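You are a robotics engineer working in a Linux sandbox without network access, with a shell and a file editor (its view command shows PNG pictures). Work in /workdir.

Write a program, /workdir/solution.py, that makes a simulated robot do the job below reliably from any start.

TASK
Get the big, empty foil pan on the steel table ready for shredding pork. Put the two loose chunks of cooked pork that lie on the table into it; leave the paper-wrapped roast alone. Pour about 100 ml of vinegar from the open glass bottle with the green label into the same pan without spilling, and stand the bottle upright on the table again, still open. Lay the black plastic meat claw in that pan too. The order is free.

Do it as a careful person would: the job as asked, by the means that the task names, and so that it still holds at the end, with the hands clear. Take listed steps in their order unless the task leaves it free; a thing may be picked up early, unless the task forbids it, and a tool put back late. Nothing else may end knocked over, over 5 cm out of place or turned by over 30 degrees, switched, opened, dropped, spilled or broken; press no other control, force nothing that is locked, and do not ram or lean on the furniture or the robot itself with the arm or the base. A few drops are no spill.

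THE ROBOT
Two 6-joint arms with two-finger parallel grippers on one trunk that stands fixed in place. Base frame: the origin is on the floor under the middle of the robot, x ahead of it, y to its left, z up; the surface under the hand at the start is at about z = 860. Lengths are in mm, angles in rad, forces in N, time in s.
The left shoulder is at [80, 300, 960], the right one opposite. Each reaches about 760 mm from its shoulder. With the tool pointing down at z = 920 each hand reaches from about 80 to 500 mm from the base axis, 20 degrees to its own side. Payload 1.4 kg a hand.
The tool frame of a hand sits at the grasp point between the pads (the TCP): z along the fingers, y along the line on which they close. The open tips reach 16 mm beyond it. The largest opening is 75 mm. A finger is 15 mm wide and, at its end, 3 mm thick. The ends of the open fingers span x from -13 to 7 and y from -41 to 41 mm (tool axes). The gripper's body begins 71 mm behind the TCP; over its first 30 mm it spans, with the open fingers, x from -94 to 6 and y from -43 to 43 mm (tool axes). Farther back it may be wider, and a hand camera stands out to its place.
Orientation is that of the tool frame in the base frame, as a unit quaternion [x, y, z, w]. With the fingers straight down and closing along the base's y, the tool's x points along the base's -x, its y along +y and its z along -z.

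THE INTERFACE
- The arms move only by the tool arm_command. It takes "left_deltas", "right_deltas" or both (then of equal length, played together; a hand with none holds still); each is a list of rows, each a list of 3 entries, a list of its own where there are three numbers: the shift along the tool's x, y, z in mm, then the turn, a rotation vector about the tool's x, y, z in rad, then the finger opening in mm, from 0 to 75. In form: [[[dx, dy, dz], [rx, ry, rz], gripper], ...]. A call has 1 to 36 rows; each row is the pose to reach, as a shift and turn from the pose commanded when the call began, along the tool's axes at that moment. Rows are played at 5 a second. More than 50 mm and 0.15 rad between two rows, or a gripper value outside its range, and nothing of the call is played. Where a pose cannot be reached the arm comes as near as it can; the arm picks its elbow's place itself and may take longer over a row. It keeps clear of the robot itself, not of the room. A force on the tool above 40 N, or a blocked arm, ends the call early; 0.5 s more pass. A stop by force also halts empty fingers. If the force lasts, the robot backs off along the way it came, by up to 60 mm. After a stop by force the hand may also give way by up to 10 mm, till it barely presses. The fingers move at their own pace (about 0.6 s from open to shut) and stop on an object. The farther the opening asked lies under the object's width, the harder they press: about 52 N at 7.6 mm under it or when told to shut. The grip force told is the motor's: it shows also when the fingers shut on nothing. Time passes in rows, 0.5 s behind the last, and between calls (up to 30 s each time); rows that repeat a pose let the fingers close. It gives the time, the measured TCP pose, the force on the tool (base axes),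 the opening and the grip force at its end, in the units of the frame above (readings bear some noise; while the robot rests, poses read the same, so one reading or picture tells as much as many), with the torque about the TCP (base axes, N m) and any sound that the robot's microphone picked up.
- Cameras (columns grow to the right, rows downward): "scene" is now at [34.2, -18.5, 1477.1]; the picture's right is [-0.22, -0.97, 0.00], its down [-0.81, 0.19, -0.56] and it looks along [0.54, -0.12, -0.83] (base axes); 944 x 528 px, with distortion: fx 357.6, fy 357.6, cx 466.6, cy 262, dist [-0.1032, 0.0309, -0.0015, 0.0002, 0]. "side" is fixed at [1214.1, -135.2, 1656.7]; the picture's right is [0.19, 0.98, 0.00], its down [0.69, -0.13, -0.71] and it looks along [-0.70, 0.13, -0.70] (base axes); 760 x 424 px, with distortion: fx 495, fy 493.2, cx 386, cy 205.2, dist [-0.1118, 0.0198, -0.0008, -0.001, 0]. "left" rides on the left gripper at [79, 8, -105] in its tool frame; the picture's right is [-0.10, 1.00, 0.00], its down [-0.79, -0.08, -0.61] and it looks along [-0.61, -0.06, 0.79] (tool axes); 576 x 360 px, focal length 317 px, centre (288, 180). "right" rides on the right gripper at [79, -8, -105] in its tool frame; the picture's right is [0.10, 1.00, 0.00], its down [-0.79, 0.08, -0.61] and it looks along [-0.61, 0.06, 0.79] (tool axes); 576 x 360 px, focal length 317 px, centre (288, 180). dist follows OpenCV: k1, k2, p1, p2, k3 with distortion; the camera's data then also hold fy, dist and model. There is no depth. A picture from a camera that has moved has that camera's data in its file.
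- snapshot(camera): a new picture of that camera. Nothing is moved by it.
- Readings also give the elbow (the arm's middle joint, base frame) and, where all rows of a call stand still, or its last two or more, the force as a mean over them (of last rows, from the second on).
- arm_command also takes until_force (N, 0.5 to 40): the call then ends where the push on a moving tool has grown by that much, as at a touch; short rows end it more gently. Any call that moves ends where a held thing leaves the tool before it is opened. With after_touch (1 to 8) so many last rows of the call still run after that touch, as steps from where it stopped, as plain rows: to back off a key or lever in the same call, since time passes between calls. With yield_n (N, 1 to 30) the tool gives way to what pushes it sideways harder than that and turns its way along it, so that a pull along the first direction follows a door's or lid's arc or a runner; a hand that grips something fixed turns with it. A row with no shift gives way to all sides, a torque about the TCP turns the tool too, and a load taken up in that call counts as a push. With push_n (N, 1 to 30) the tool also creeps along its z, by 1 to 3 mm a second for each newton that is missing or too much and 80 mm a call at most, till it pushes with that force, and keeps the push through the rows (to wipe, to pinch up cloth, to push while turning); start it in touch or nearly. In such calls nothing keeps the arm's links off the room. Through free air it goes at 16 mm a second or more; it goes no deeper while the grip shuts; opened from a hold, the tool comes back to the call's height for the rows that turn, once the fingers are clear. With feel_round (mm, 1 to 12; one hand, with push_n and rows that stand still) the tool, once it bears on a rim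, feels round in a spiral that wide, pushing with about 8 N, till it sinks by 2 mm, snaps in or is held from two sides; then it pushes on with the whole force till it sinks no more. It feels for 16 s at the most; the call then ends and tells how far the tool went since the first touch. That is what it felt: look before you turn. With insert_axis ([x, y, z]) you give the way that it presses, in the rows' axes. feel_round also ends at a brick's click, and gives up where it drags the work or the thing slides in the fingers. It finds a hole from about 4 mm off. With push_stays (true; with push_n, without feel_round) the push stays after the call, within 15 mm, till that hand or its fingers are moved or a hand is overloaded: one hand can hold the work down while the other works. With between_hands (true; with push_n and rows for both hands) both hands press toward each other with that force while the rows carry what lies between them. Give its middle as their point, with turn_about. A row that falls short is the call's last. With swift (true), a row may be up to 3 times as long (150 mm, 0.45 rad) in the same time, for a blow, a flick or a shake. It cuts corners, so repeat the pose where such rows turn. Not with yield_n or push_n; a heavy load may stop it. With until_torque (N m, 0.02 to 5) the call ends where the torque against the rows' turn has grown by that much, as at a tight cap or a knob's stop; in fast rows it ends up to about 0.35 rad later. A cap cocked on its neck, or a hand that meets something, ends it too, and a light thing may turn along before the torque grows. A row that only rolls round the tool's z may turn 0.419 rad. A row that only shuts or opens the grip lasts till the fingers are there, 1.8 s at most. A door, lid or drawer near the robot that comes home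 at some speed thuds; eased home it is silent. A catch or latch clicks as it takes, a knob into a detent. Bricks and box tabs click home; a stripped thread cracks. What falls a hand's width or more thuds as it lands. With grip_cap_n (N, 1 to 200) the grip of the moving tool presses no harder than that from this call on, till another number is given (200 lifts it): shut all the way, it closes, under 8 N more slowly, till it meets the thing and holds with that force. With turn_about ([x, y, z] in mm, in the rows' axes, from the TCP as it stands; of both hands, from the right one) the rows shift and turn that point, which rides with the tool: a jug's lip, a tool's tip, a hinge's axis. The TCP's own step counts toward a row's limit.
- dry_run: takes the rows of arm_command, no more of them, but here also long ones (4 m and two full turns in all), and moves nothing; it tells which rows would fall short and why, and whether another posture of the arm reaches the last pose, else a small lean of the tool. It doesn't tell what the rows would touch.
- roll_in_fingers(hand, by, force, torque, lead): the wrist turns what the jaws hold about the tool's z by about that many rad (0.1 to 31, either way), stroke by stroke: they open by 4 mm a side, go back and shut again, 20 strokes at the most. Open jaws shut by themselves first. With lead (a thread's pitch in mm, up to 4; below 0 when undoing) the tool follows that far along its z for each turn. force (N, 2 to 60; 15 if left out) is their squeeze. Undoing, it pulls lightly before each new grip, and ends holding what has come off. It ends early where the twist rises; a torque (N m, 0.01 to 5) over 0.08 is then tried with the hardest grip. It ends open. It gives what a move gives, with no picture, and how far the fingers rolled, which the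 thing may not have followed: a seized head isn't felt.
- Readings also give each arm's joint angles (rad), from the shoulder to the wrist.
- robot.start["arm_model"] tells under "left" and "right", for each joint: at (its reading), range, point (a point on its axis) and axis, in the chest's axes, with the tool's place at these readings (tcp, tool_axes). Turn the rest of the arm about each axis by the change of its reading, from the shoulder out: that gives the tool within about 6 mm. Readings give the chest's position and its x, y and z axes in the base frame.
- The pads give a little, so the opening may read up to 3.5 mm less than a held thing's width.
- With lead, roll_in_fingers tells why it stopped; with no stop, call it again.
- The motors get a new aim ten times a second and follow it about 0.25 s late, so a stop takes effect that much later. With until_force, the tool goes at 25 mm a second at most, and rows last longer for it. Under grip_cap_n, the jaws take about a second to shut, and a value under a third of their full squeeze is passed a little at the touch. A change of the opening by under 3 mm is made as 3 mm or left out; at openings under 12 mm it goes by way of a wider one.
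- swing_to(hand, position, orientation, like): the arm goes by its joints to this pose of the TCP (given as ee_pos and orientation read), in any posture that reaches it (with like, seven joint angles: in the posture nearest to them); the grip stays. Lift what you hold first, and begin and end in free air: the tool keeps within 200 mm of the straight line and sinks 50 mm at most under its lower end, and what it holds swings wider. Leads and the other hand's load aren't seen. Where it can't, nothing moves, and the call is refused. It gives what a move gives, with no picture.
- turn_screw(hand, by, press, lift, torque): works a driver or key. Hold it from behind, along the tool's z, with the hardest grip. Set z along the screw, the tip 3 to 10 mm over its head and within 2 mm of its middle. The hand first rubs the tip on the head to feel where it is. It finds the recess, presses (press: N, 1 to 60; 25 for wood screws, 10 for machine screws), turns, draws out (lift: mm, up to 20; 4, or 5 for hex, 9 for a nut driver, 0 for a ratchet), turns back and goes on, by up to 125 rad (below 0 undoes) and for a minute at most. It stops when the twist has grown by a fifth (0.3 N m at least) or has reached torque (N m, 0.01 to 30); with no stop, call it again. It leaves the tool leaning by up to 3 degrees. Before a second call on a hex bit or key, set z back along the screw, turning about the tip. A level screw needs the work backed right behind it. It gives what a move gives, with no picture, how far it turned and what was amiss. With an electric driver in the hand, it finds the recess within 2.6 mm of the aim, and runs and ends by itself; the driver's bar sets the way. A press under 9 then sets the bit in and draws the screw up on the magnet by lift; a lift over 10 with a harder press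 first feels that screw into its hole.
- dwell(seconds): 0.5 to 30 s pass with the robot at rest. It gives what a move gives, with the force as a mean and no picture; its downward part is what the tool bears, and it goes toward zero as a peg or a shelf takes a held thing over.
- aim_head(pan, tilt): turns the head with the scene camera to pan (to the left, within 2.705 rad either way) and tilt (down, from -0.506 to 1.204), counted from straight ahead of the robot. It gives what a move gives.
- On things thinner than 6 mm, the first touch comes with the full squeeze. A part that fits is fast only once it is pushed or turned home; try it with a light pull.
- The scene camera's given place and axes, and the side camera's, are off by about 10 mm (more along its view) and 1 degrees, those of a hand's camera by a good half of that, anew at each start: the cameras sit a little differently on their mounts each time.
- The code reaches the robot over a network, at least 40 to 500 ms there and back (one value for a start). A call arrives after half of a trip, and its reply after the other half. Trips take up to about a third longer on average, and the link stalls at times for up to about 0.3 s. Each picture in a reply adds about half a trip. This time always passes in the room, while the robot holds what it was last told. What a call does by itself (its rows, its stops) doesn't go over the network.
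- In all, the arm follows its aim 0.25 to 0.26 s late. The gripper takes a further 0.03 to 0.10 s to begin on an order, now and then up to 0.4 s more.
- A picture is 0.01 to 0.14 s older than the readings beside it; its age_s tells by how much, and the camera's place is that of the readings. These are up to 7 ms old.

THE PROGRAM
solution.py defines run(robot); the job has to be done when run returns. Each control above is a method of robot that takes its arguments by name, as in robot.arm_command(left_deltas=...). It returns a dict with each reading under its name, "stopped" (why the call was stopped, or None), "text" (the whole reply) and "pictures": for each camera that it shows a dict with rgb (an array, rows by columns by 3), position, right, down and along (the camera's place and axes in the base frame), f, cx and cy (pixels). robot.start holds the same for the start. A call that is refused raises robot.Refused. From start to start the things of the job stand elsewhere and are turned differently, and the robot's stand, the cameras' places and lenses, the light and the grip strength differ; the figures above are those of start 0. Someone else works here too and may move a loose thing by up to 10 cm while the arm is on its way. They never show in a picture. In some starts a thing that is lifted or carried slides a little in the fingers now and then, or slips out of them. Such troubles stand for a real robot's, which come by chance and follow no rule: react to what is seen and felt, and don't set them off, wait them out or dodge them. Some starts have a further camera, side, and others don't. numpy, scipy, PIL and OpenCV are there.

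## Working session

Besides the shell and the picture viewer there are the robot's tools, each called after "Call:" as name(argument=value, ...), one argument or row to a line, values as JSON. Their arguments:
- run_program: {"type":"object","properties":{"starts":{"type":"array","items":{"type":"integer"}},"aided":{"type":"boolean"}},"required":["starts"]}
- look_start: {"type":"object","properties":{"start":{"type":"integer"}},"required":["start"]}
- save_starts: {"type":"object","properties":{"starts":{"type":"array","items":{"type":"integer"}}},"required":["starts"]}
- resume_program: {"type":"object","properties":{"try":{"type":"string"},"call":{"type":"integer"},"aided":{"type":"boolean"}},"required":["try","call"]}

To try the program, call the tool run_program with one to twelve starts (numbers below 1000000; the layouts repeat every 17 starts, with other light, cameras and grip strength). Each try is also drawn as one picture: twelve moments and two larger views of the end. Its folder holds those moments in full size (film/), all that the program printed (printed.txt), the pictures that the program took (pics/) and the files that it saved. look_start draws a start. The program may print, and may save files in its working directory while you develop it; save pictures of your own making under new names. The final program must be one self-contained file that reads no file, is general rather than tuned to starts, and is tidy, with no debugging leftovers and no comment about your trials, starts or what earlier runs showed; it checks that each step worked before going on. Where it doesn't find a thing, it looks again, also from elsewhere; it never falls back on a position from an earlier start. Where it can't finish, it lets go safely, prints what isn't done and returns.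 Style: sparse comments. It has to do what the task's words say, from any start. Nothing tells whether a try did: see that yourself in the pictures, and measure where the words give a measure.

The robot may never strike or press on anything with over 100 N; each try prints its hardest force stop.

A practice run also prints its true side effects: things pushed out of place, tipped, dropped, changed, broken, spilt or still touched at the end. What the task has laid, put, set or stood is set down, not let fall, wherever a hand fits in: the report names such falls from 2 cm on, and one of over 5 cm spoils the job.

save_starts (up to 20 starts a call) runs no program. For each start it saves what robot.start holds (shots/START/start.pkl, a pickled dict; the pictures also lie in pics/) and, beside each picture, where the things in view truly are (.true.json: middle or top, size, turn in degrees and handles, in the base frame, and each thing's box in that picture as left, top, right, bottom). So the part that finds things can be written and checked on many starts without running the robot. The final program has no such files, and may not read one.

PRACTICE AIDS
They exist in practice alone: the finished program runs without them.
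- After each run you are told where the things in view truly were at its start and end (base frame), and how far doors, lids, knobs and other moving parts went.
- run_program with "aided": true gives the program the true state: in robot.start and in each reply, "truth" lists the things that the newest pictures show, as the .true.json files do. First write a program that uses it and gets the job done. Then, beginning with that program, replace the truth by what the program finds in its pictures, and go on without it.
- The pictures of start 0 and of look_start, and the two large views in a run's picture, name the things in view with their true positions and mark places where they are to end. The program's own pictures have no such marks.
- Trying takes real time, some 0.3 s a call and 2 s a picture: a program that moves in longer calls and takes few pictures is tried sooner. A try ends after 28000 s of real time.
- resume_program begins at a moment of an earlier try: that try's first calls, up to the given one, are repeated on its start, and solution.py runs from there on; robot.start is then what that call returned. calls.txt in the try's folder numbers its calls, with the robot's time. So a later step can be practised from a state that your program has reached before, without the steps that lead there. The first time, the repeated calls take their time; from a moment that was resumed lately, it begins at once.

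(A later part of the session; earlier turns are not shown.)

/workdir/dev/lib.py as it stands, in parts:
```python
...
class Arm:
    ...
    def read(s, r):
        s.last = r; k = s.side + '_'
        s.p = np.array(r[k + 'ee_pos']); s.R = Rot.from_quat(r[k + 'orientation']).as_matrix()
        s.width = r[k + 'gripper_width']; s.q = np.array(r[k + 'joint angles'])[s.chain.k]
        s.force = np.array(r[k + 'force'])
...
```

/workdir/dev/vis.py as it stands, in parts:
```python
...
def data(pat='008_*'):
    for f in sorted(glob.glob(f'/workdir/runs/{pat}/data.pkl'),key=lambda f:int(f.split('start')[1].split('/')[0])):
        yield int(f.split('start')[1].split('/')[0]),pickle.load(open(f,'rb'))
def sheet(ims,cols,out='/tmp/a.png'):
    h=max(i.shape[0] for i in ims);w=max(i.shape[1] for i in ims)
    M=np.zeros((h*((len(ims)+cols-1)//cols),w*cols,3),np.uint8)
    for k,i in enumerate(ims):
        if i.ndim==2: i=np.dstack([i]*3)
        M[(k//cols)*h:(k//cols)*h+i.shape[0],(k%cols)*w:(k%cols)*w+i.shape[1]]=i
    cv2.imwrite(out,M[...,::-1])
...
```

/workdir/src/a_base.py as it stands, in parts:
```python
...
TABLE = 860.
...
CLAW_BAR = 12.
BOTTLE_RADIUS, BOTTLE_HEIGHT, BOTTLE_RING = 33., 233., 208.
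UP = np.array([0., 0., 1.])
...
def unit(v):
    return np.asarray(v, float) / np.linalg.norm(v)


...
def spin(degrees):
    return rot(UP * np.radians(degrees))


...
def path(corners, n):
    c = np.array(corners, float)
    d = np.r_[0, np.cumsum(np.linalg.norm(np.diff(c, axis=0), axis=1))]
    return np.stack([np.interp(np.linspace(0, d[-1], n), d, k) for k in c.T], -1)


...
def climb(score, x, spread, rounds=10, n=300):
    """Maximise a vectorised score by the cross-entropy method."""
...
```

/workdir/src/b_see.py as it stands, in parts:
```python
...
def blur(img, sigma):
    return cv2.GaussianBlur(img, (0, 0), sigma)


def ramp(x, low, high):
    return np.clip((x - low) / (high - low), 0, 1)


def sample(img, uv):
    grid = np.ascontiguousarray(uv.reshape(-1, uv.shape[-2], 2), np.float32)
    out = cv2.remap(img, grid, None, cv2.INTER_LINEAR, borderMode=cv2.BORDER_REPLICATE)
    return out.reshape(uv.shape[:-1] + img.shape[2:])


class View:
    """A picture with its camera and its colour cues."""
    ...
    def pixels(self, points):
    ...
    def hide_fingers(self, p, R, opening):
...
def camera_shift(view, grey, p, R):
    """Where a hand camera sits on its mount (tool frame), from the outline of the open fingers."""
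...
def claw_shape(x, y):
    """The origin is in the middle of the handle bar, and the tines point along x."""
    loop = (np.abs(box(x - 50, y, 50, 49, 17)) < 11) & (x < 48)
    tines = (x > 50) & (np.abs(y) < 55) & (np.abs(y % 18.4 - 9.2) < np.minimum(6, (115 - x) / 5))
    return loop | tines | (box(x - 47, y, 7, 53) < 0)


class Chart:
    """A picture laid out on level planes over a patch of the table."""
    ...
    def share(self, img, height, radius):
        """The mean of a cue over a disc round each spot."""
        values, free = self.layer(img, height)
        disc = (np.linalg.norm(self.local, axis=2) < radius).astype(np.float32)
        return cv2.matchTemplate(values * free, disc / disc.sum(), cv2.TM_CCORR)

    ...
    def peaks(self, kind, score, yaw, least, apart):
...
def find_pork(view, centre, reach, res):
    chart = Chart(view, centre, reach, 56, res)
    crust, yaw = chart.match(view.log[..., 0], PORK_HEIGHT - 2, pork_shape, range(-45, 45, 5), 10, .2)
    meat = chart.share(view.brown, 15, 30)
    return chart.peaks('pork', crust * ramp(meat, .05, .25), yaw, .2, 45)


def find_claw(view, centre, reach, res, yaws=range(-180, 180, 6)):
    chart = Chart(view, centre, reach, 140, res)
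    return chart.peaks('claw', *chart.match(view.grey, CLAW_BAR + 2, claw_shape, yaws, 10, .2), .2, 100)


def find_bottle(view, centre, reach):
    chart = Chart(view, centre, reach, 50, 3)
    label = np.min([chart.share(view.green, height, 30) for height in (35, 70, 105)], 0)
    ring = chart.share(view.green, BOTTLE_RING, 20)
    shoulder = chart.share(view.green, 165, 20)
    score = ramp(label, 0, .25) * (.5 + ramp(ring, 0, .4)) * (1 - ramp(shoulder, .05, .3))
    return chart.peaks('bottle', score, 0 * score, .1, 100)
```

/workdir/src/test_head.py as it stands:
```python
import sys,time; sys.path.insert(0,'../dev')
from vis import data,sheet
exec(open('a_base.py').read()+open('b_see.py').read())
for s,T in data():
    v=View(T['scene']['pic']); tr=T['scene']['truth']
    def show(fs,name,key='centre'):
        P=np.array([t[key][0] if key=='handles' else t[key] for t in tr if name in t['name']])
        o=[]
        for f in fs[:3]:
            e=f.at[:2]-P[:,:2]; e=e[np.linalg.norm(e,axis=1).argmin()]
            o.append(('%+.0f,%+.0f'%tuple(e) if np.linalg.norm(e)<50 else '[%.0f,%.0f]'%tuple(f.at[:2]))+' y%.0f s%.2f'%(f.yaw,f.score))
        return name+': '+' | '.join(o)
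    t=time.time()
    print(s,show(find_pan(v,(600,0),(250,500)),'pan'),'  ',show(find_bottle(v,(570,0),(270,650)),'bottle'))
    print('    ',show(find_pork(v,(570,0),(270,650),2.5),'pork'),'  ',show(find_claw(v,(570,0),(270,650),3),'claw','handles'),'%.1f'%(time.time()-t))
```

```bash
cd /workdir/src; python - <<'E'
s=open('b_see.py').read()
s=s.replace('''    meat = chart.share(view.brown, 15, 30)
    return chart.peaks('pork', crust * ramp(meat, .05, .25), yaw, .2, 45)''','''    meat = ramp(chart.share(view.brown, 20, 32), .05, .25) * ramp(chart.share(view.brown, 20, 100), .4, .25)
    return chart.peaks('pork', crust * meat, yaw, .2, 45)''').replace("Chart(view, centre, reach, 56, res)","Chart(view, centre, reach, 100, res)")
i=s.index('def find_bottle')
s=s[:i]+'''def find_bottle(view, centre, reach):
    chart = Chart(view, centre, reach, 50, 3)
    label = np.min([chart.share(view.green, height, 30) for height in (35, 70, 105)], 0)
    ring = chart.share(view.green, BOTTLE_RING, 20)
    halo = chart.share(view.green, BOTTLE_RING, 45) * (45 / 20) ** 2 - ring
    score = ramp(label, 0, .25) * (.3 + ramp(ring, 0, .4)) * ramp(halo, .8, .2)
    return chart.peaks('bottle', score, 0 * score, .35, 100)


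def fit_bottle(view, guess, reach):
    """The bottle's foot and axis from its sides and its neck ring, as a hand camera sees them."""
    ahead = unit((guess - view.pos) * [1, 1, 0])
    across = np.cross(UP, ahead)
    heights = np.linspace(25, 100, 16)[:, None]
    turns = np.linspace(-1.3, 1.3, 11)[:, None]
    ring = 14 * (np.sin(turns) * across - np.cos(turns) * ahead)
    colour = np.dstack([view.grey, 2 * np.ptp(view.log, axis=2)])
    green = blur(view.green, 1.5)

    def pose(X):
        axis = UP + X[:, 2:3] * across + X[:, 3:4] * ahead
        return guess + X[:, :1] * across + X[:, 1:2] * ahead + 70 * (UP - axis), axis

    def score(X):
        foot, axis = pose(X)
        spine = foot[:, None] + heights * axis[:, None]
        sight = (foot + 70 * axis - view.pos) * [1, 1, 0]
        far = np.linalg.norm(sight, axis=1, keepdims=True)
        width = (np.cross(UP, sight) * BOTTLE_RADIUS / np.sqrt(np.maximum(far ** 2 - BOTTLE_RADIUS ** 2, 1)))[:, None]
        total = -.5 * X[:, 3] ** 2 - (X[:, 1] / 200) ** 2
        for sign in (1, -1):
            for band in (.05, .15):
                inner, outer = [view.pixels(spine + sign * k * width) for k in (1 - band, 1 + band)]
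                step = (sample(colour, outer) - sample(colour, inner)) * [1, -1]
                total += (np.tanh(step.sum(2) / .3) * sample(view.free, outer)).mean(1) / 8
        neck = view.pixels(foot[:, None] + BOTTLE_RING * axis[:, None] + ring)
        return total + .5 * sample(green, neck).mean(1)

    fits = [climb(score, [side, 0, 0, 0], [12, 15, .06, .06]) for side in np.arange(-reach, reach + 1, 20)]
    best, fit = max(fits, key=lambda f: f[1])
    foot, axis = pose(best[None])
    return foot[0], unit(axis[0]), fit

'''
open('b_see.py','w').write(s)
E
python test_head.py | grep -v '^ ' ; cat > test_hand.py <<'E'
import sys,time,pickle; sys.path.insert(0,'../dev')
from vis import data,sheet
exec(open('a_base.py').read()+open('b_see.py').read())
np.set_printoptions(precision=2,suppress=True)
def draw(im,v,P,c=(255,255,0)):
    for q in v.pixels(P).reshape(-1,2): cv2.circle(im,(int(round(q[0])),int(round(q[1]))),1,c,-1)
out={k:[] for k in 'bpc'}
for s,T in data():
    S=pickle.load(open(f'../shots/{s}/start.pkl','rb')); sh={}
    for side,tag in(('left','b1'),('right','p0a')):
        v=View(T[tag]['pic']); sh[side]=camera_shift(v,(v.grey+View(S['pictures'][side]).grey)/2,T[tag]['p'],T[tag]['R'])
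    for tag in T:
        if 'scene' in tag or tag[0] not in sys.argv[1]: continue
        d=T[tag]; v=View(d['pic']); v.pos=v.pos+d['R']@sh['left' if tag[0]=='b' else 'right']; v.hide_fingers(d['p'],d['R'],75)
        im=d['pic']['rgb'].copy(); im[v.free==0,0]+=40; t=time.time()
        if tag[0]=='b':
            c=np.array([t for t in T['scene']['truth'] if 'bottle' in t['name']][0]['centre']); c[2]=TABLE
            f,a,fit=fit_bottle(v,c+[10,-15,0],40); e=(f+95*a-c-95*UP)@d['R']; print(s,tag,(f+95*a-c)[:2].round(1),np.degrees(a[:2]).round(1),round(fit,2),round(time.time()-t,2))
            th=np.linspace(0,6.28,40)[:,None]; e1=unit(np.cross(a,[1,0,0])); e2=np.cross(a,e1)
            for h,r in((0,33),(120,33),(BOTTLE_RING,14)): draw(im,v,f+h*a+r*(np.cos(th)*e1+np.sin(th)*e2))
        elif tag[0]=='p':
            F=find_pork(v,d['p'][:2],80,1.25); print(s,tag,[(f.at[:2].round(0),f.yaw,round(f.score,2)) for f in F],[t['centre'][:2] for t in d['truth'] if 'pork' in t['name']],round(time.time()-t,2))
            for f in F: draw(im,v,f.at+path([[24,24,50],[-24,24,50],[-24,-24,50],[24,-24,50],[24,24,50]],40)@spin(f.yaw).T)
        else:
            F=find_claw(v,d['p'][:2],60,1.25,range(-20,30,2)); print(s,tag,[(f.at[:2].round(0),f.yaw,round(f.score,2)) for f in F],[t['handles'] for t in d['truth'] if 'claw' in t['name']],round(time.time()-t,2))
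            X,Y=np.meshgrid(np.arange(-15,120,1.5),np.arange(-65,65,1.5)); m=claw_shape(X,Y).astype(np.uint8); m=(m-cv2.erode(m,np.ones((2,2))))+(cv2.dilate(m,np.ones((2,2)))-m)>0
            for f in F[:1]: draw(im,v,f.at+np.c_[X[m],Y[m],X[m]*0+14][::2]@spin(f.yaw).T)
        out[tag[0]].append(cv2.resize(im[:300,88:488],None,fx=.75,fy=.75,interpolation=cv2.INTER_AREA))
for k in out:
    if out[k]: sheet(out[k],6,f'/tmp/{k}.png')
E
python test_hand.py b
```

```text
0 pan: +15,+25 y-2 s0.71    bottle: +5,+5 y0 s0.70
2 pan: +0,+10 y-2 s0.73    bottle: -4,-1 y0 s0.69
3 pan: +20,-5 y-2 s0.63 | [350,0] y-2 s0.22    bottle: +8,+5 y0 s0.74
5 pan: +10,+20 y2 s0.69    bottle: -7,+19 y0 s0.73
7 pan: +5,+5 y-2 s0.62    bottle: -7,-1 y0 s0.70
8 pan: +40,+10 y2 s0.58 | [370,0] y-2 s0.21    bottle: +5,+11 y0 s0.70
9 pan: +20,+20 y2 s0.72 | [350,75] y10 s0.20    bottle: +23,+19 y0 s0.78
10 pan: +0,+0 y-2 s0.62    bottle: -10,-4 y0 s0.74
12 pan: +25,+0 y2 s0.52 | [370,-205] y46 s0.21    bottle: [381,123] y0 s0.81 | -7,+0 y0 s0.70
14 pan: -25,+15 y2 s0.74    bottle: -28,+5 y0 s0.71
16 pan: +15,+0 y-2 s0.67    bottle: -4,-4 y0 s0.62
29 pan: -5,+15 y-2 s0.67    bottle: [381,123] y0 s0.86 | -19,-9 y0 s0.66
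0 b1 [ 33.2 -12.6] [0.8 0.4] 0.33 0.15
0 b2 [34.9 -4.9] [-1.   0.5] 0.32 0.15
0 b3 [24.1 -9.6] [ 0.1 -1.7] 0.33 0.15
2 b1 [34.3 -1.3] [ 0.5 -0.3] 0.32 0.15
2 b2 [27.3  0.6] [-2.1  7.3] 0.33 0.15
2 b3 [ 48.5 -35.2] [0.7 0.3] 0.37 0.15
3 b1 [ 7.9 11. ] [-5.3 -0.9] 0.57 0.15
3 b2 [-5.8  1.2] [3.7 2.2] 0.52 0.15
3 b3 [ 48.3 -34.8] [1.1 3.5] 0.45 0.15
5 b1 [ -7.6 -13.8] [-0.7  2.4] 0.31 0.15
5 b2 [ 14.  -19.2] [ 7.4 -4.4] 0.59 0.15
5 b3 [ 16.7 -12.9] [ 5.5 -3. ] 0.44 0.15
7 b1 [24.4  7.9] [-2.   4.8] 0.28 0.15
7 b2 [ 44.2 -35.5] [5.  0.1] 0.48 0.15
7 b3 [ 45.6 -29.6] [-0.2  5.5] 0.4 0.15
8 b1 [48.9 -7.4] [-2.8 -0.9] 0.33 0.15
8 b2 [28.2  6. ] [-5.2  0.7] 0.33 0.15
8 b3 [29.4 -7.8] [-1.8 -4.7] 0.32 0.15
9 b1 [-17.1   9.1] [-8.9  6.6] 0.6 0.15
9 b2 [-5.6  0.7] [-5.5  4.6] 0.6 0.15
9 b3 [-2.  -2.8] [-3.9  3.8] 0.53 0.15
10 b1 [-25.3 -69.1] [-6.5 -3.1] 0.31 0.15
10 b2 [20.1  2.9] [-3.4  2.6] 0.31 0.15
10 b3 [ 44.  -40.5] [-1.2 -5.1] 0.35 0.15
12 b1 [ 44.8 -50.8] [-2.4  0.3] 0.42 0.15
12 b2 [ 34.  -42.4] [-2.4  1.2] 0.46 0.15
12 b3 [ 22.8 -30.3] [-0.6  0.2] 0.43 0.15
14 b1 [39.5 -6.2] [-2.3  1.3] 0.32 0.15
14 b2 [27.   1.9] [-3.2  6.5] 0.33 0.15
14 b3 [ 46.8 -33.5] [-1.7  1.1] 0.39 0.15
16 b1 [26.8  8.8] [1.8 2.8] 0.34 0.15
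16 b2 [14.4 12.1] [1.1 3.6] 0.33 0.16
16 b3 [ 41.1 -34.5] [0.9 2.5] 0.4 0.16
29 b1 [ 48.1 -55.2] [-1.6  0.3] 0.41 0.15
29 b2 [ 34.7 -44.4] [-2.6  1.4] 0.45 0.15
29 b3 [ 27.7 -34.3] [0.3 2.7] 0.43 0.16
```

View /tmp/b.png

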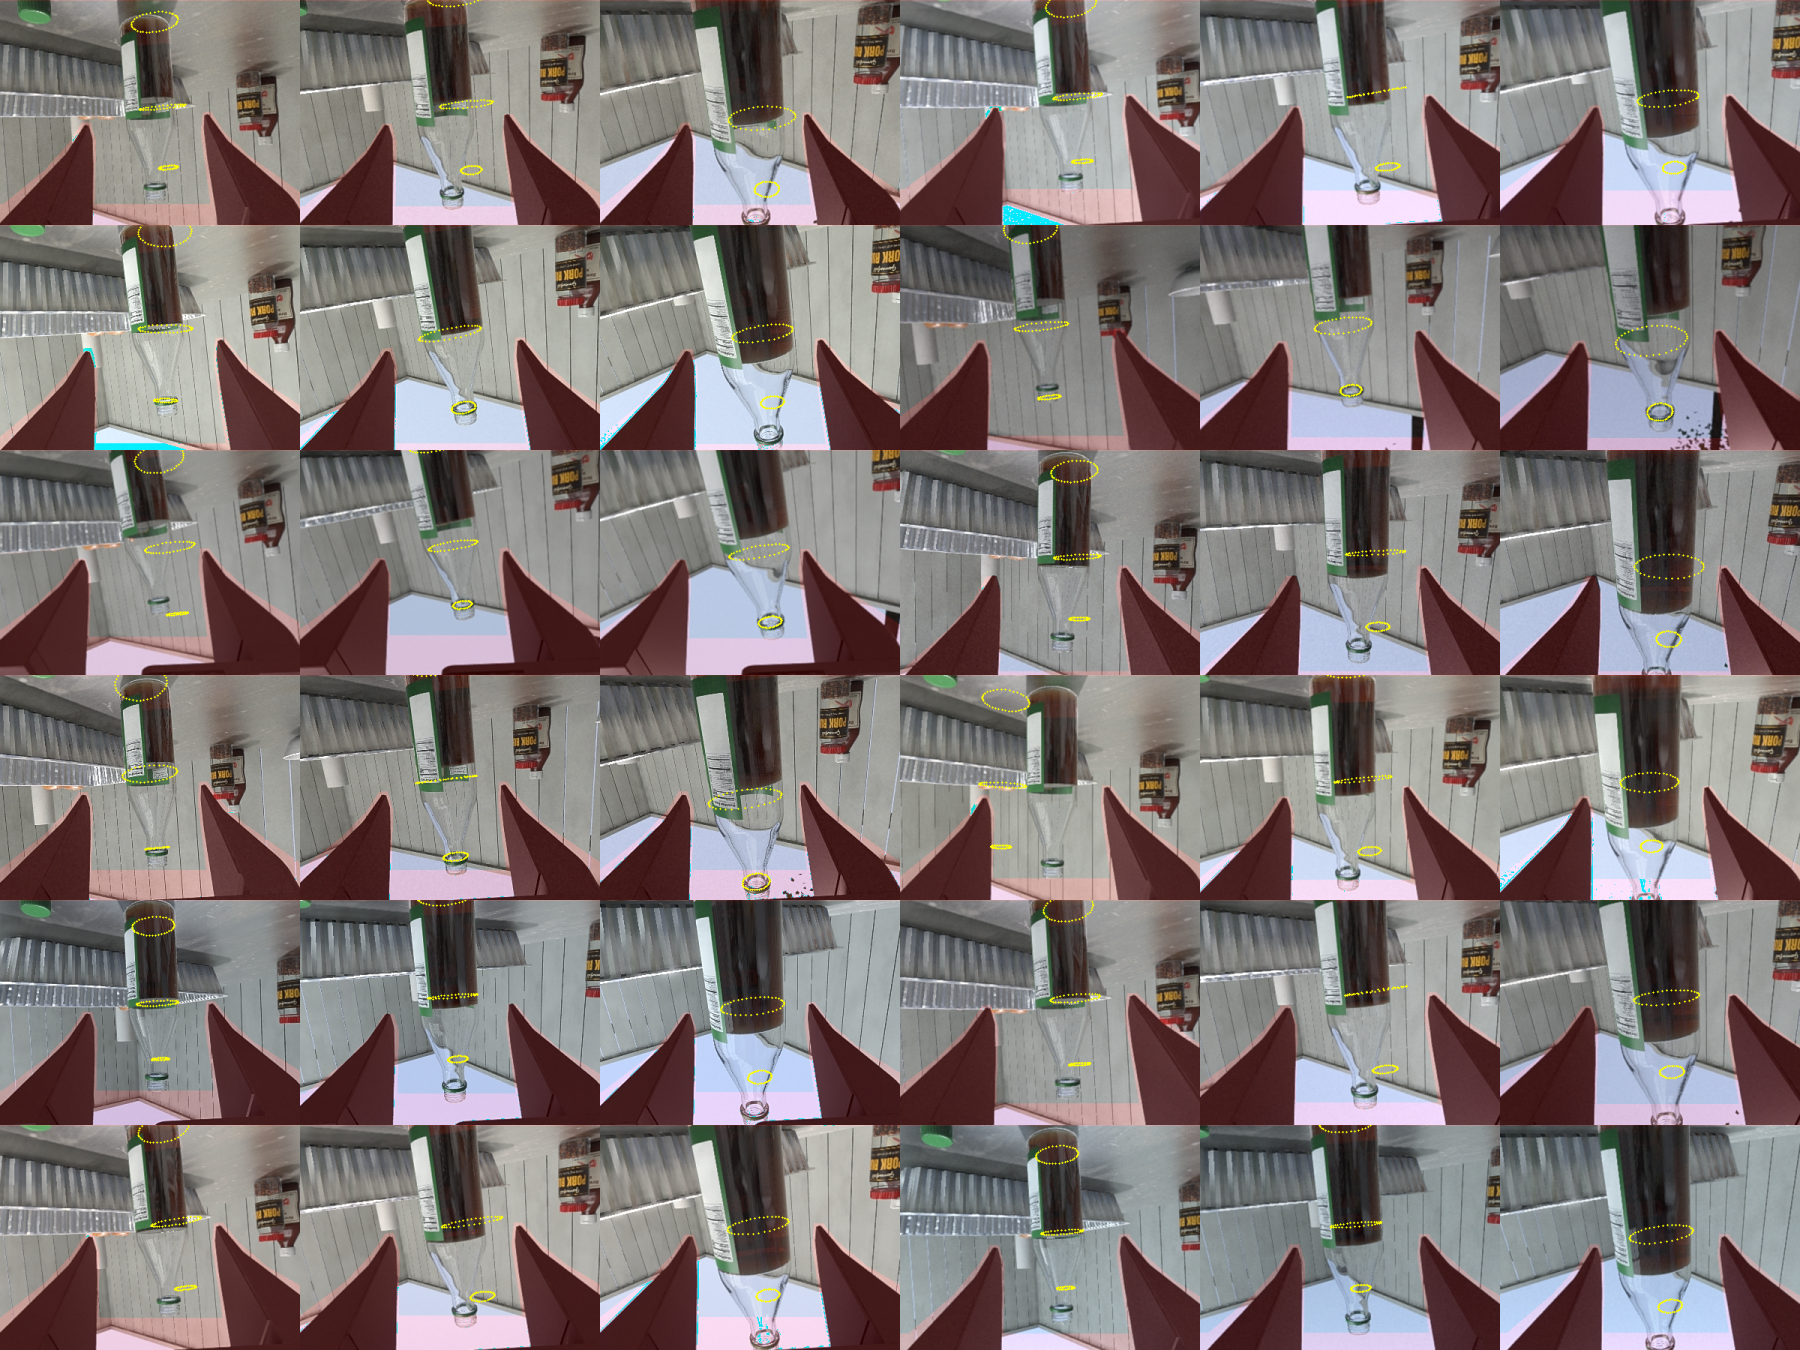

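```bash
cd /workdir/src; python - <<'E'
s=open('b_see.py').read()
i=s.index('def find_bottle')
s=s[:i]+'''def find_bottle(view, centre, reach):
    chart = Chart(view, centre, reach, 80, 3)
    label = np.min([chart.share(view.green, height, 30) for height in (35, 70, 105)], 0)
    ring = chart.share(view.green, BOTTLE_RING, 20)
    halo = chart.share(view.green, BOTTLE_RING, 75) * (75 / 20) ** 2 - ring
    score = ramp(label, 0, .25) * (.3 + ramp(ring, 0, .4)) * ramp(halo, .8, .3)
    return chart.peaks('bottle', score, 0 * score, .35, 100)


def fit_bottle(view, guess, reach):
    """The bottle's foot and axis from its two sides, as a hand camera sees them."""
    ahead = unit((guess - view.pos) * [1, 1, 0])
    across = np.cross(UP, ahead)
    heights = np.linspace(35, 105, 16)[:, None]
    usual = np.median(view.grey[view.free > 0])
    body = np.max([ramp(np.ptp(view.log, axis=2), .2, .35), ramp(usual - view.grey, .45, .8),
                   ramp(view.grey - usual, .15, .3)], 0)

    def pose(X):
        axis = UP + X[:, 2:3] * across + X[:, 3:4] * ahead
        return guess + X[:, :1] * across + X[:, 1:2] * ahead + 70 * (UP - axis), axis

    def score(X):
        foot, axis = pose(X)
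        spine = foot[:, None] + heights * axis[:, None]
        sight = (foot + 70 * axis - view.pos) * [1, 1, 0]
        far = np.linalg.norm(sight, axis=1, keepdims=True)
        width = np.cross(UP, sight) * BOTTLE_RADIUS / np.sqrt(np.maximum(far ** 2 - BOTTLE_RADIUS ** 2, 1))
        total = -2 * X[:, 3] ** 2
        for sign in (1, -1):
            for band in (.04, .12, .3, .6):
                inner, outer = [view.pixels(spine + sign * k * width[:, None]) for k in (1 - band, 1 + band)]
                total += ((sample(body, inner) - sample(body, outer)) * sample(view.free, outer)).mean(1) / 8
        return total

    fits = [climb(score, [side, 0, 0, 0], [12, 15, .06, .06]) for side in np.arange(-reach, reach + 1, 20)]
    best, fit = max(fits, key=lambda f: f[1])
    foot, axis = pose(best[None])
    return foot[0], unit(axis[0]), fit

'''
open('b_see.py','w').write(s)
E
sed -i 's/im\[v.free==0,0\]+=40/im[v.free==0,1]\/\/=2/' test_hand.py
python test_head.py | grep -v '^ ' | cut -c1-150; python test_hand.py b | paste - - -
```

```text
0 pan: +15,+25 y-2 s0.71    bottle: +5,+5 y0 s0.70
2 pan: +0,+10 y-2 s0.73    bottle: -4,-1 y0 s0.69
3 pan: +20,-5 y-2 s0.63 | [350,0] y-2 s0.22    bottle: +8,+5 y0 s0.74
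5 pan: +10,+20 y2 s0.69    bottle: -7,+19 y0 s0.73
7 pan: +5,+5 y-2 s0.62    bottle: -7,-1 y0 s0.70
8 pan: +40,+10 y2 s0.58 | [370,0] y-2 s0.21    bottle: +5,+11 y0 s0.70
9 pan: +20,+20 y2 s0.72 | [350,75] y10 s0.20    bottle: +23,+19 y0 s0.78
10 pan: +0,+0 y-2 s0.62    bottle: -10,-4 y0 s0.74
12 pan: +25,+0 y2 s0.52 | [370,-205] y46 s0.21    bottle: -7,+0 y0 s0.70
14 pan: -25,+15 y2 s0.74    bottle: -28,+5 y0 s0.71
16 pan: +15,+0 y-2 s0.67    bottle: -4,-4 y0 s0.62
29 pan: -5,+15 y-2 s0.67    bottle: -19,-9 y0 s0.66 | [384,123] y0 s0.48
0 b1 [ 19.4 -24.6] [-1.7  1.6] 0.69 0.24	0 b2 [  8.5 -17.6] [-1.5 -0.8] 0.83 0.24	0 b3 [ 1.6 -8.6] [-0.8 -1.4] 0.84 0.23
2 b1 [16.2 -7.8] [ 0.7 -0.6] 0.75 0.24	2 b2 [ 7.3 -7.3] [-0.3 -0.2] 0.78 0.24	2 b3 [ 0.9 -5.7] [ 0.2 -0.1] 0.86 0.24
3 b1 [ 12.2 -10.6] [1.6 1. ] 0.72 0.24	3 b2 [ 12.6 -11.6] [2.9 1.4] 0.78 0.24	3 b3 [10.1 -9.3] [2.4 1.6] 0.81 0.23
5 b1 [ 24.1 -35. ] [-2.4 -0.7] 0.51 0.23	5 b2 [ 17.1 -19.3] [ 0.5 -0.9] 0.52 0.24	5 b3 [ 21.4 -13.2] [ 1.7 -2.2] 0.54 0.23
7 b1 [ 15.5 -21.7] [3.6 3.7] 0.48 0.23	7 b2 [ 20.2 -15.7] [4.6 3. ] 0.63 0.23	7 b3 [ 26.  -13.4] [4.7 2.3] 0.71 0.23
8 b1 [18.3 -4.9] [-2.9 -5.2] 0.74 0.23	8 b2 [10.9 -4.5] [-4.4 -3.7] 0.86 0.23	8 b3 [ 4.1 -4.5] [-2.8 -3.9] 0.88 0.23
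9 b1 [13.1 -9.9] [ 0.8 -1.5] 0.64 0.23	9 b2 [ 9.3 -8.5] [ 0.1 -0.6] 0.76 0.23	9 b3 [ 5.4 -6.2] [-0.3 -0.4] 0.68 0.23
10 b1 [ 16.5 -14. ] [-4.7 -1.4] 0.78 0.23	10 b2 [  5.4 -10.4] [-4.6 -3.2] 0.83 0.23	10 b3 [-0.3 -8.2] [-2.6 -3.8] 0.86 0.23
12 b1 [ 6.  -7.9] [-2.5 -1.1] 0.76 0.24	12 b2 [  4.6 -11.1] [-2.2 -1.2] 0.78 0.24	12 b3 [ 0.4 -8.7] [-0.8 -2.6] 0.9 0.24
14 b1 [12.3 -3.8] [-1.1 -1.7] 0.73 0.24	14 b2 [ 8.7 -6.9] [-2.  -0.2] 0.76 0.24	14 b3 [ 2.6 -6.8] [-1.3 -1.3] 0.82 0.24
16 b1 [14.8 -6.1] [ 2.5 -1.6] 0.76 0.24	16 b2 [ 7.5 -8.1] [0.7 0.1] 0.82 0.24	16 b3 [ 2.2 -8.5] [1.4 0.7] 0.88 0.24
29 b1 [  8.4 -13.2] [-1.2 -0.9] 0.75 0.25	29 b2 [  2.5 -10.7] [-2.6 -0.8] 0.81 0.23	29 b3 [  1.5 -11. ] [-1.1 -1.7] 0.9 0.24
```

View /tmp/b.png

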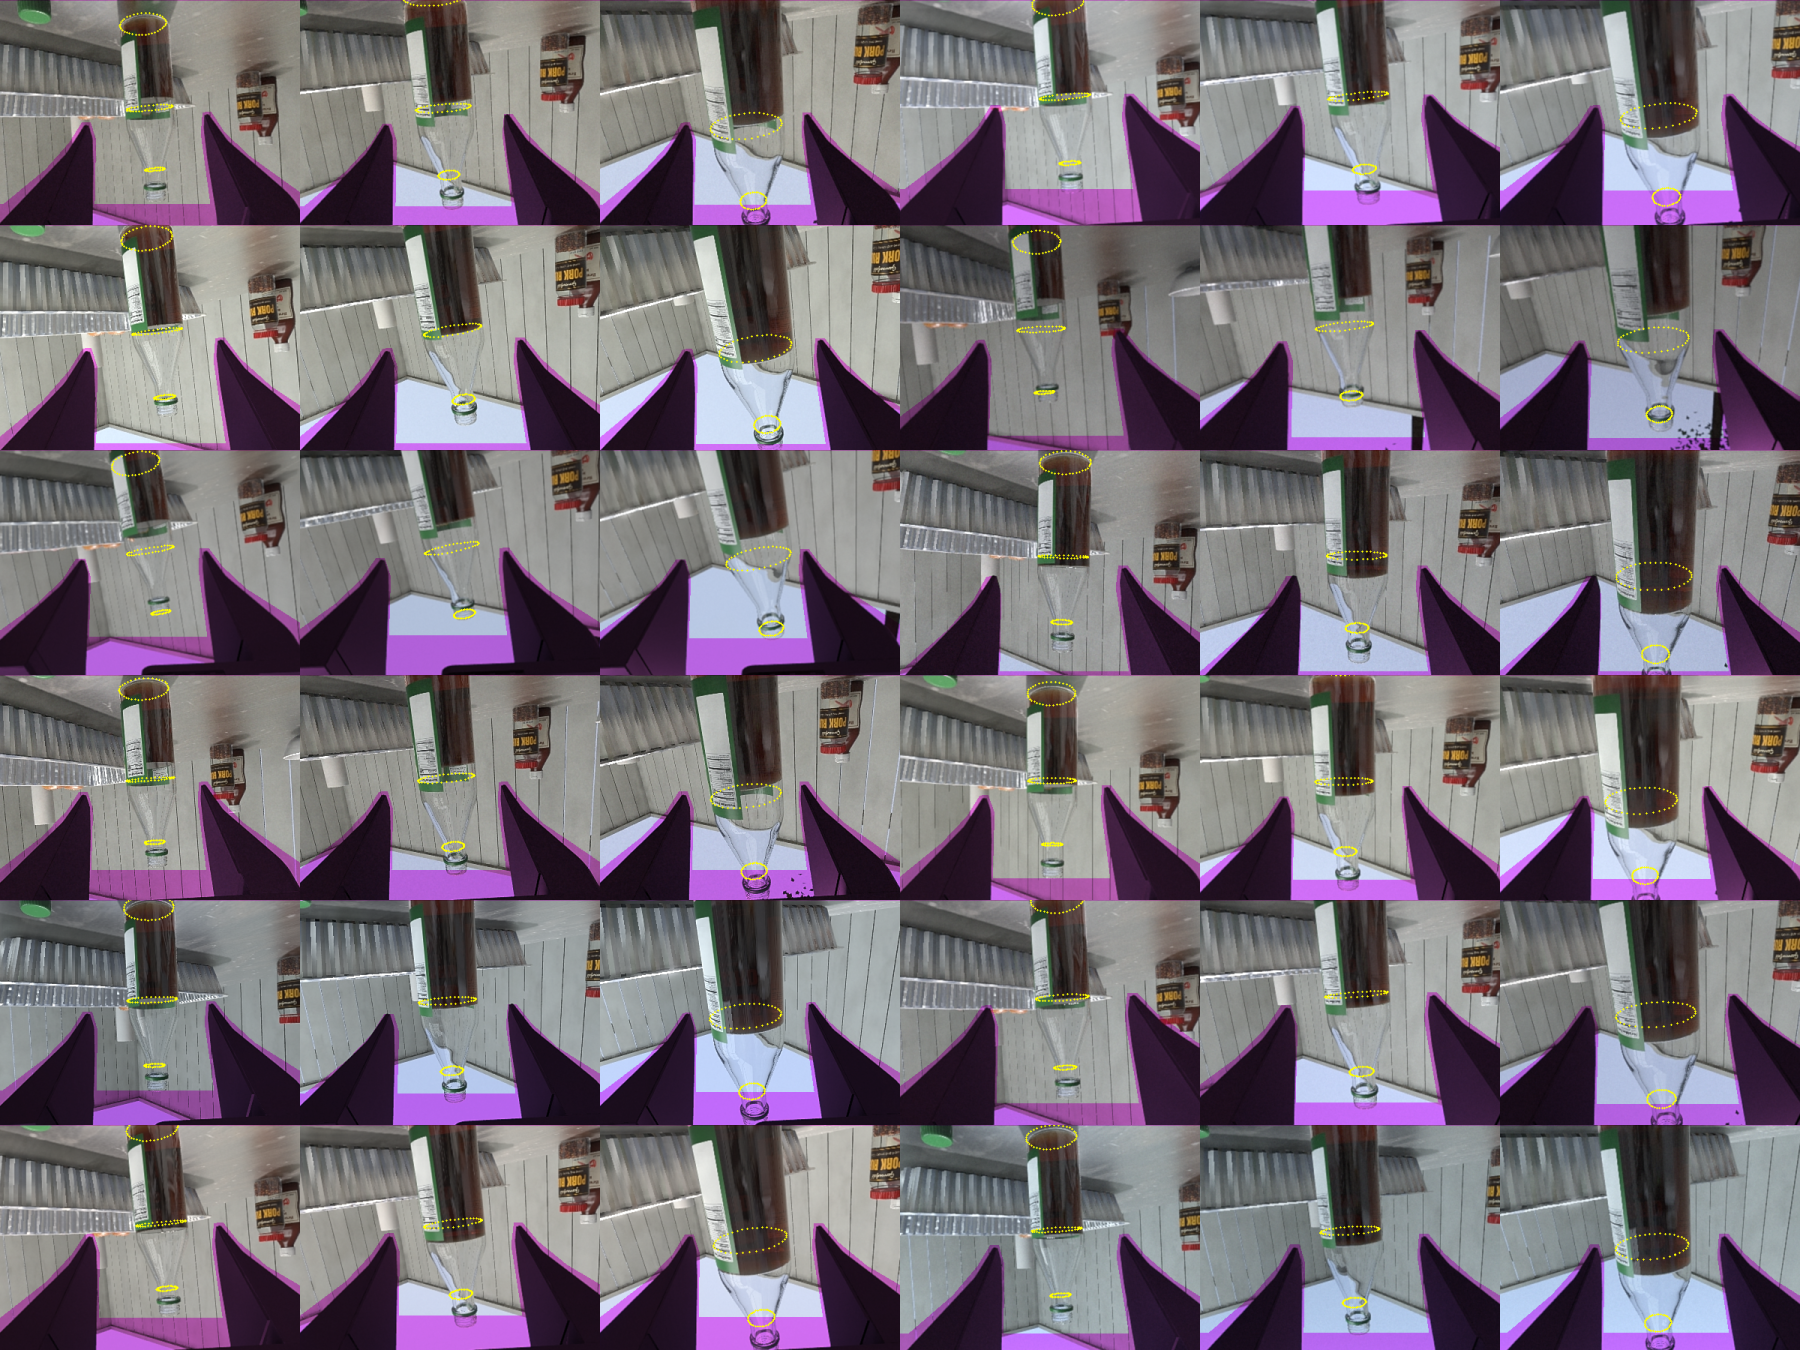

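```bash
cd /workdir/src; python - <<'E'
s=open('b_see.py').read()
i=s.index('def fit_bottle')
s=s[:i]+'''def fit_bottle(view, guess, reach):
    """The bottle's foot and axis from its two sides and its label's upper edge, as a hand camera sees them."""
    ahead = unit((guess - view.pos) * [1, 1, 0])
    across = np.cross(UP, ahead)
    heights = np.linspace(35, 100, 16)[:, None]
    turns = np.linspace(0, 2 * np.pi, 48, endpoint=False)[:, None]
    hoop = BOTTLE_RADIUS * (np.sin(turns) * across + np.cos(turns) * ahead)
    usual = np.median(view.grey[view.free > 0])
    body = np.max([ramp(np.ptp(view.log, axis=2), .2, .35), ramp(usual - view.grey, .45, .8),
                   ramp(view.grey - usual, .15, .3)], 0)
    radius = BOTTLE_RADIUS - 1.7

    def pose(X):
        axis = UP + X[:, 2:3] * across + X[:, 3:4] * ahead
        return guess + X[:, :1] * across + X[:, 1:2] * ahead + 70 * (UP - axis) + X[:, 4:] * axis, axis

    def score(X):
        foot, axis = pose(X)
        spine = foot[:, None] + heights * axis[:, None]
        sight = (foot + 70 * axis - view.pos) * [1, 1, 0]
        far = np.linalg.norm(sight, axis=1, keepdims=True)
        width = np.cross(UP, sight) * radius / np.sqrt(np.maximum(far ** 2 - radius ** 2, 1))
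        total = -2 * X[:, 3] ** 2
        for sign in (1, -1):
            for band in (.04, .12, .3, .6):
                inner, outer = [view.pixels(spine + sign * k * width[:, None]) for k in (1 - band, 1 + band)]
                total += ((sample(body, inner) - sample(body, outer)) * sample(view.free, outer)).mean(1) / 8
            for band in (2, 6, 14):
                edge = view.pixels((foot + (LABEL_TOP - sign * band) * axis)[:, None] + hoop)
                total += sign * sample(view.green, edge).mean(1) / 6
        return total

    fits = [climb(score, [side, 0, 0, 0, 0], [12, 15, .06, .06, 15], 14) for side in np.arange(-reach, reach + 1, 20)]
    best, fit = max(fits, key=lambda f: f[1])
    foot, axis = pose(best[None])
    return foot[0], unit(axis[0]), fit

'''
open('b_see.py','w').write(s)
s=open('a_base.py').read()
s=s.replace("BOTTLE_RADIUS, BOTTLE_HEIGHT, BOTTLE_RING = 33., 233., 208.","BOTTLE_RADIUS, BOTTLE_HEIGHT, BOTTLE_RING, LABEL_TOP = 33., 233., 212., 128.")
open('a_base.py','w').write(s)
E
sed -i 's/(f+95\*a-c)\[:2\].round(1)/(f+95*a-c-95*UP).round(0)/; s/(120,33)/(LABEL_TOP,33)/' test_hand.py
python test_hand.py b | paste - - -;  python test_hand.py pc | sed 's/np.float64//g; s/array//g' | cut -c1-170
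```

```text
0 b1 [  7. -12.   7.] [-1.2  1.6] 0.92 0.62	0 b2 [ 0. -8.  6.] [ 0.3 -1.2] 1.0 0.62	0 b3 [-3. -2.  3.] [ 0.4 -1. ] 0.88 0.62
2 b1 [3. 4. 1.] [1.2 0. ] 0.93 0.63	2 b2 [-1.  1. 10.] [ 1.1 -0.5] 0.92 0.64	2 b3 [-4. -0.  7.] [ 1.8 -0.6] 0.9 0.63
3 b1 [ 2. -1. -6.] [ 3.6 -0.4] 0.89 0.63	3 b2 [ 71. -54.  14.] [1.6 2.1] 0.89 0.62	3 b3 [ 3. -1.  8.] [4.7 1.1] 0.87 0.62
5 b1 [ 14. -26. -20.] [ 1.1 -1. ] 0.92 0.63	5 b2 [ 20. -19. -13.] [ 1.9 -1.7] 0.81 0.63	5 b3 [ 46. -22.  -1.] [-0.5 -1.4] 0.67 0.63
7 b1 [  3. -12. -24.] [5.3 2.4] 0.87 0.63	7 b2 [ 12. -10. -21.] [5.2 2.6] 0.84 0.64	7 b3 [ 17.  -5. -13.] [6.3 2.8] 0.84 0.64
8 b1 [ 4.  9. -2.] [-2.5 -4.5] 0.88 0.64	8 b2 [2. 4. 8.] [-1.6 -4.6] 0.96 0.65	8 b3 [-3.  2.  2.] [-2.9 -4.2] 0.9 0.63
9 b1 [11. -6. -2.] [ 0.  -0.8] 0.96 0.63	9 b2 [10. -7.  2.] [-1.1  0.1] 0.93 0.63	9 b3 [101. -52.  41.] [ 1.5 -1.8] 0.94 0.65
10 b1 [ 5. -4. 11.] [-2.7 -3. ] 0.99 0.65	10 b2 [-4. -3. 18.] [-3.1 -3.4] 0.94 0.65	10 b3 [-9.  0.  5.] [-4.1 -2.4] 0.86 0.65
12 b1 [-1.  2.  6.] [-1.1 -2.7] 0.9 0.66	12 b2 [-2. -1.  7.] [-0.6 -2.3] 0.83 0.65	12 b3 [-7.  2. 10.] [-1.8 -0.8] 0.94 0.65
14 b1 [5. 4. 3.] [-1.1  0.8] 0.87 0.66	14 b2 [ 1.  1. 15.] [ 1.5 -1.5] 0.93 0.64	14 b3 [-2. -1. 20.] [ 2.5 -1.8] 0.88 0.67
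16 b1 [ 2.  6. -1.] [ 2.4 -0.5] 0.89 0.67	16 b2 [-0.  1.  9.] [2.1 0.3] 0.94 0.67	16 b3 [-6.  0.  2.] [0.2 1.6] 0.91 0.67
29 b1 [-0. -1.  2.] [-0.5 -1. ] 0.83 0.65	29 b2 [-5.  1. 13.] [-0.8 -1.7] 0.87 0.64	29 b3 [-4. -3.  4.] [-0.8 -2.5] 0.93 0.64
0 p0a [(([ 430., -264.]), (-5.0), 0.42)] [[436.0, -260.0], [432.0, -380.0]] 0.07
0 p0b [(([ 412., -261.]), (0.0), 0.36), (([ 401., -341.]), (-10.0), 0.25)] [[436.0, -260.0], [432.0, -380.0]] 0.06
0 p1a [(([ 441., -390.]), (0.0), 0.5)] [[436.0, -260.0], [432.0, -380.0]] 0.07
0 p1b [(([ 438., -385.]), (0.0), 0.54), (([ 409., -306.]), (25.0), 0.24)] [[436.0, -260.0], [432.0, -380.0]] 0.07
0 ca [(([ 593., -269.]), (4.0), 0.41)] [[[585.0, -273.0, 871.0]]] 0.11
0 cb [(([ 590., -264.]), (4.0), 0.41)] [[[585.0, -273.0, 871.0]]] 0.11
2 p0a [(([ 429., -255.]), (-5.0), 0.4), (([ 431., -337.]), (10.0), 0.23)] [[436.0, -260.0], [432.0, -380.0]] 0.07
2 p0b [(([ 462., -258.]), (0.0), 0.33), (([ 401., -336.]), (-5.0), 0.2)] [[488.0, -261.0], [432.0, -380.0]] 0.06
2 p1a [(([ 443., -380.]), (0.0), 0.52)] [[527.0, -260.0], [432.0, -380.0]] 0.07
2 p1b [(([ 439., -382.]), (0.0), 0.55)] [[527.0, -260.0], [432.0, -380.0]] 0.06
2 ca [(([ 595., -262.]), (2.0), 0.36)] [[[585.0, -273.0, 871.0]]] 0.12
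2 cb [(([ 596., -264.]), (2.0), 0.4)] [[[585.0, -273.0, 871.0]]] 0.12
3 p0a [(([ 409., -261.]), (0.0), 0.32)] [[436.0, -260.0], [432.0, -380.0]] 0.06
3 p0b [] [[391.0, -224.0], [432.0, -380.0]] 0.06
3 p1a [(([ 425., -374.]), (0.0), 0.43)] [[377.0, -213.0], [432.0, -380.0]] 0.07
3 p1b [(([ 428., -374.]), (-5.0), 0.42)] [[377.0, -213.0], [432.0, -380.0]] 0.07
3 ca [(([ 573., -260.]), (6.0), 0.27)] [[[585.0, -273.0, 871.0]]] 0.12
3 cb [(([ 579., -263.]), (8.0), 0.2)] [[[585.0, -273.0, 871.0]]] 0.12
5 p0a [(([ 422., -164.]), (-10.0), 0.36)] [[436.0, -160.0], [432.0, -280.0]] 0.06
5 p0b [] [[391.0, -126.0], [432.0, -280.0]] 0.06
5 p1a [(([ 433., -284.]), (0.0), 0.49)] [[385.0, -121.0], [432.0, -280.0]] 0.06
5 p1b [(([ 434., -283.]), (0.0), 0.5)] [[385.0, -121.0], [432.0, -280.0]] 0.06
5 ca [(([ 583., -166.]), (4.0), 0.38)] [[[585.0, -173.0, 871.0]]] 0.11
5 cb [(([ 583., -162.]), (4.0), 0.3)] [[[585.0, -173.0, 871.0]]] 0.11
7 p0a [(([ 431., -260.]), (-5.0), 0.45), (([ 437., -341.]), (10.0), 0.24)] [[436.0, -260.0], [432.0, -380.0]] 0.06
7 p0b [(([ 423., -259.]), (-10.0), 0.36), (([ 433., -340.]), (10.0), 0.21)] [[436.0, -260.0], [432.0, -380.0]] 0.06
7 p1a [(([ 443., -385.]), (0.0), 0.52)] [[436.0, -260.0], [432.0, -380.0]] 0.07
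7 p1b [(([ 439., -383.]), (5.0), 0.55), (([ 413., -301.]), (25.0), 0.22)] [[436.0, -260.0], [432.0, -380.0]] 0.07
7 ca [(([ 593., -268.]), (4.0), 0.38)] [[[585.0, -273.0, 871.0]]] 0.11
7 cb [(([ 591., -266.]), (4.0), 0.39)] [[[585.0, -273.0, 871.0]]] 0.11
8 p0a [(([ 422., -262.]), (-10.0), 0.37)] [[436.0, -260.0], [432.0, -380.0]] 0.06
8 p0b [(([ 409., -263.]), (0.0), 0.36)] [[436.0, -260.0], [432.0, -380.0]] 0.07
8 p1a [(([ 435., -384.]), (0.0), 0.48)] [[436.0, -260.0], [432.0, -380.0]] 0.07
8 p1b [(([ 434., -382.]), (0.0), 0.51), (([ 409., -302.]), (15.0), 0.22)] [[436.0, -260.0], [432.0, -380.0]] 0.07
8 ca [(([ 582., -265.]), (4.0), 0.37)] [[[585.0, -273.0, 871.0]]] 0.11
8 cb [(([ 582., -260.]), (2.0), 0.34)] [[[585.0, -273.0, 871.0]]] 0.12
9 p0a [(([ 430., -158.]), (-5.0), 0.43), (([ 437., -240.]), (10.0), 0.25)] [[436.0, -160.0], [432.0, -280.0]] 0.07
9 p0b [(([ 413., -157.]), (-10.0), 0.35)] [[436.0, -160.0], [432.0, -280.0]] 0.06
9 p1a [(([ 442., -283.]), (0.0), 0.51)] [[436.0, -160.0], [432.0, -280.0]] 0.06
9 p1b [(([ 439., -282.]), (0.0), 0.56), (([ 414., -199.]), (25.0), 0.24)] [[436.0, -160.0], [432.0, -280.0]] 0.06
9 ca [(([ 592., -164.]), (2.0), 0.42)] [[[585.0, -173.0, 871.0]]] 0.11
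9 cb [(([ 588., -162.]), (2.0), 0.39)] [[[585.0, -173.0, 871.0]]] 0.11
10 p0a [(([ 409., -260.]), (5.0), 0.35)] [[436.0, -260.0], [432.0, -380.0]] 0.06
10 p0b [(([ 430., -285.]), (-20.0), 0.32)] [[479.0, -297.0], [432.0, -380.0]] 0.07
10 p1a [(([ 431., -376.]), (-5.0), 0.44), (([ 496., -325.]), (-5.0), 0.21)] [[508.0, -321.0], [432.0, -380.0]] 0.06
10 p1b [(([ 429., -377.]), (-5.0), 0.41), (([ 491., -325.]), (10.0), 0.27)] [[508.0, -321.0], [432.0, -380.0]] 0.06
10 ca [(([ 578., -260.]), (6.0), 0.3)] [[[585.0, -273.0, 871.0]]] 0.11
10 cb [(([ 582., -254.]), (0.0), 0.25)] [[[585.0, -273.0, 871.0]]] 0.11
12 p0a [(([ 419., -361.]), (-10.0), 0.33)] [[436.0, -360.0], [432.0, -480.0]] 0.06
12 p0b [] [[415.0, -409.0], [432.0, -480.0]] 0.07
12 p1a [(([ 431., -481.]), (0.0), 0.47)] [[414.0, -412.0], [432.0, -480.0]] 0.06
12 p1b [(([ 434., -480.]), (5.0), 0.49), (([ 390., -417.]), (-10.0), 0.3)] [[414.0, -412.0], [432.0, -480.0]] 0.07
12 ca [(([ 578., -367.]), (10.0), 0.3)] [[[585.0, -373.0, 871.0]]] 0.11
12 cb [(([ 578., -358.]), (4.0), 0.26)] [[[585.0, -373.0, 871.0]]] 0.12
14 p0a [(([ 415., -265.]), (0.0), 0.35)] [[436.0, -260.0], [432.0, -380.0]] 0.06
14 p0b [(([ 408., -262.]), (0.0), 0.34)] [[436.0, -260.0], [432.0, -380.0]] 0.06
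14 p1a [(([ 431., -382.]), (0.0), 0.47)] [[436.0, -260.0], [432.0, -380.0]] 0.07
14 p1b [(([ 431., -379.]), (0.0), 0.48), (([ 408., -302.]), (25.0), 0.24)] [[436.0, -260.0], [432.0, -380.0]] 0.06
14 ca [(([ 580., -267.]), (8.0), 0.33)] [[[585.0, -273.0, 871.0]]] 0.11
14 cb [(([ 582., -258.]), (4.0), 0.27)] [[[585.0, -273.0, 871.0]]] 0.11
16 p0a [(([ 432., -263.]), (-5.0), 0.43)] [[436.0, -260.0], [432.0, -380.0]] 0.06
16 p0b [(([ 424., -260.]), (-10.0), 0.36), (([ 404., -339.]), (-10.0), 0.21)] [[436.0, -260.0], [432.0, -380.0]] 0.06
16 p1a [(([ 444., -390.]), (0.0), 0.51)] [[436.0, -260.0], [432.0, -380.0]] 0.06
16 p1b [(([ 440., -385.]), (0.0), 0.53), (([ 415., -302.]), (25.0), 0.23)] [[436.0, -260.0], [432.0, -380.0]] 0.06
16 ca [(([ 592., -267.]), (2.0), 0.39)] [[[585.0, -273.0, 871.0]]] 0.11
16 cb [(([ 590., -265.]), (2.0), 0.41)] [[[585.0, -273.0, 871.0]]] 0.11
29 p0a [] [[436.0, -360.0], [432.0, -480.0]] 0.06
29 p0b [(([ 410., -362.]), (0.0), 0.37)] [[436.0, -360.0], [432.0, -480.0]] 0.07
29 p1a [(([ 432., -480.]), (0.0), 0.48)] [[436.0, -360.0], [432.0, -480.0]] 0.06
29 p1b [(([ 434., -479.]), (0.0), 0.51), (([ 410., -402.]), (25.0), 0.23)] [[436.0, -360.0], [432.0, -480.0]] 0.07
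29 ca [(([ 579., -361.]), (6.0), 0.28)] [[[585.0, -373.0, 871.0]]] 0.11
29 cb [(([ 581., -356.]), (4.0), 0.26)] [[[585.0, -373.0, 871.0]]] 0.12
```

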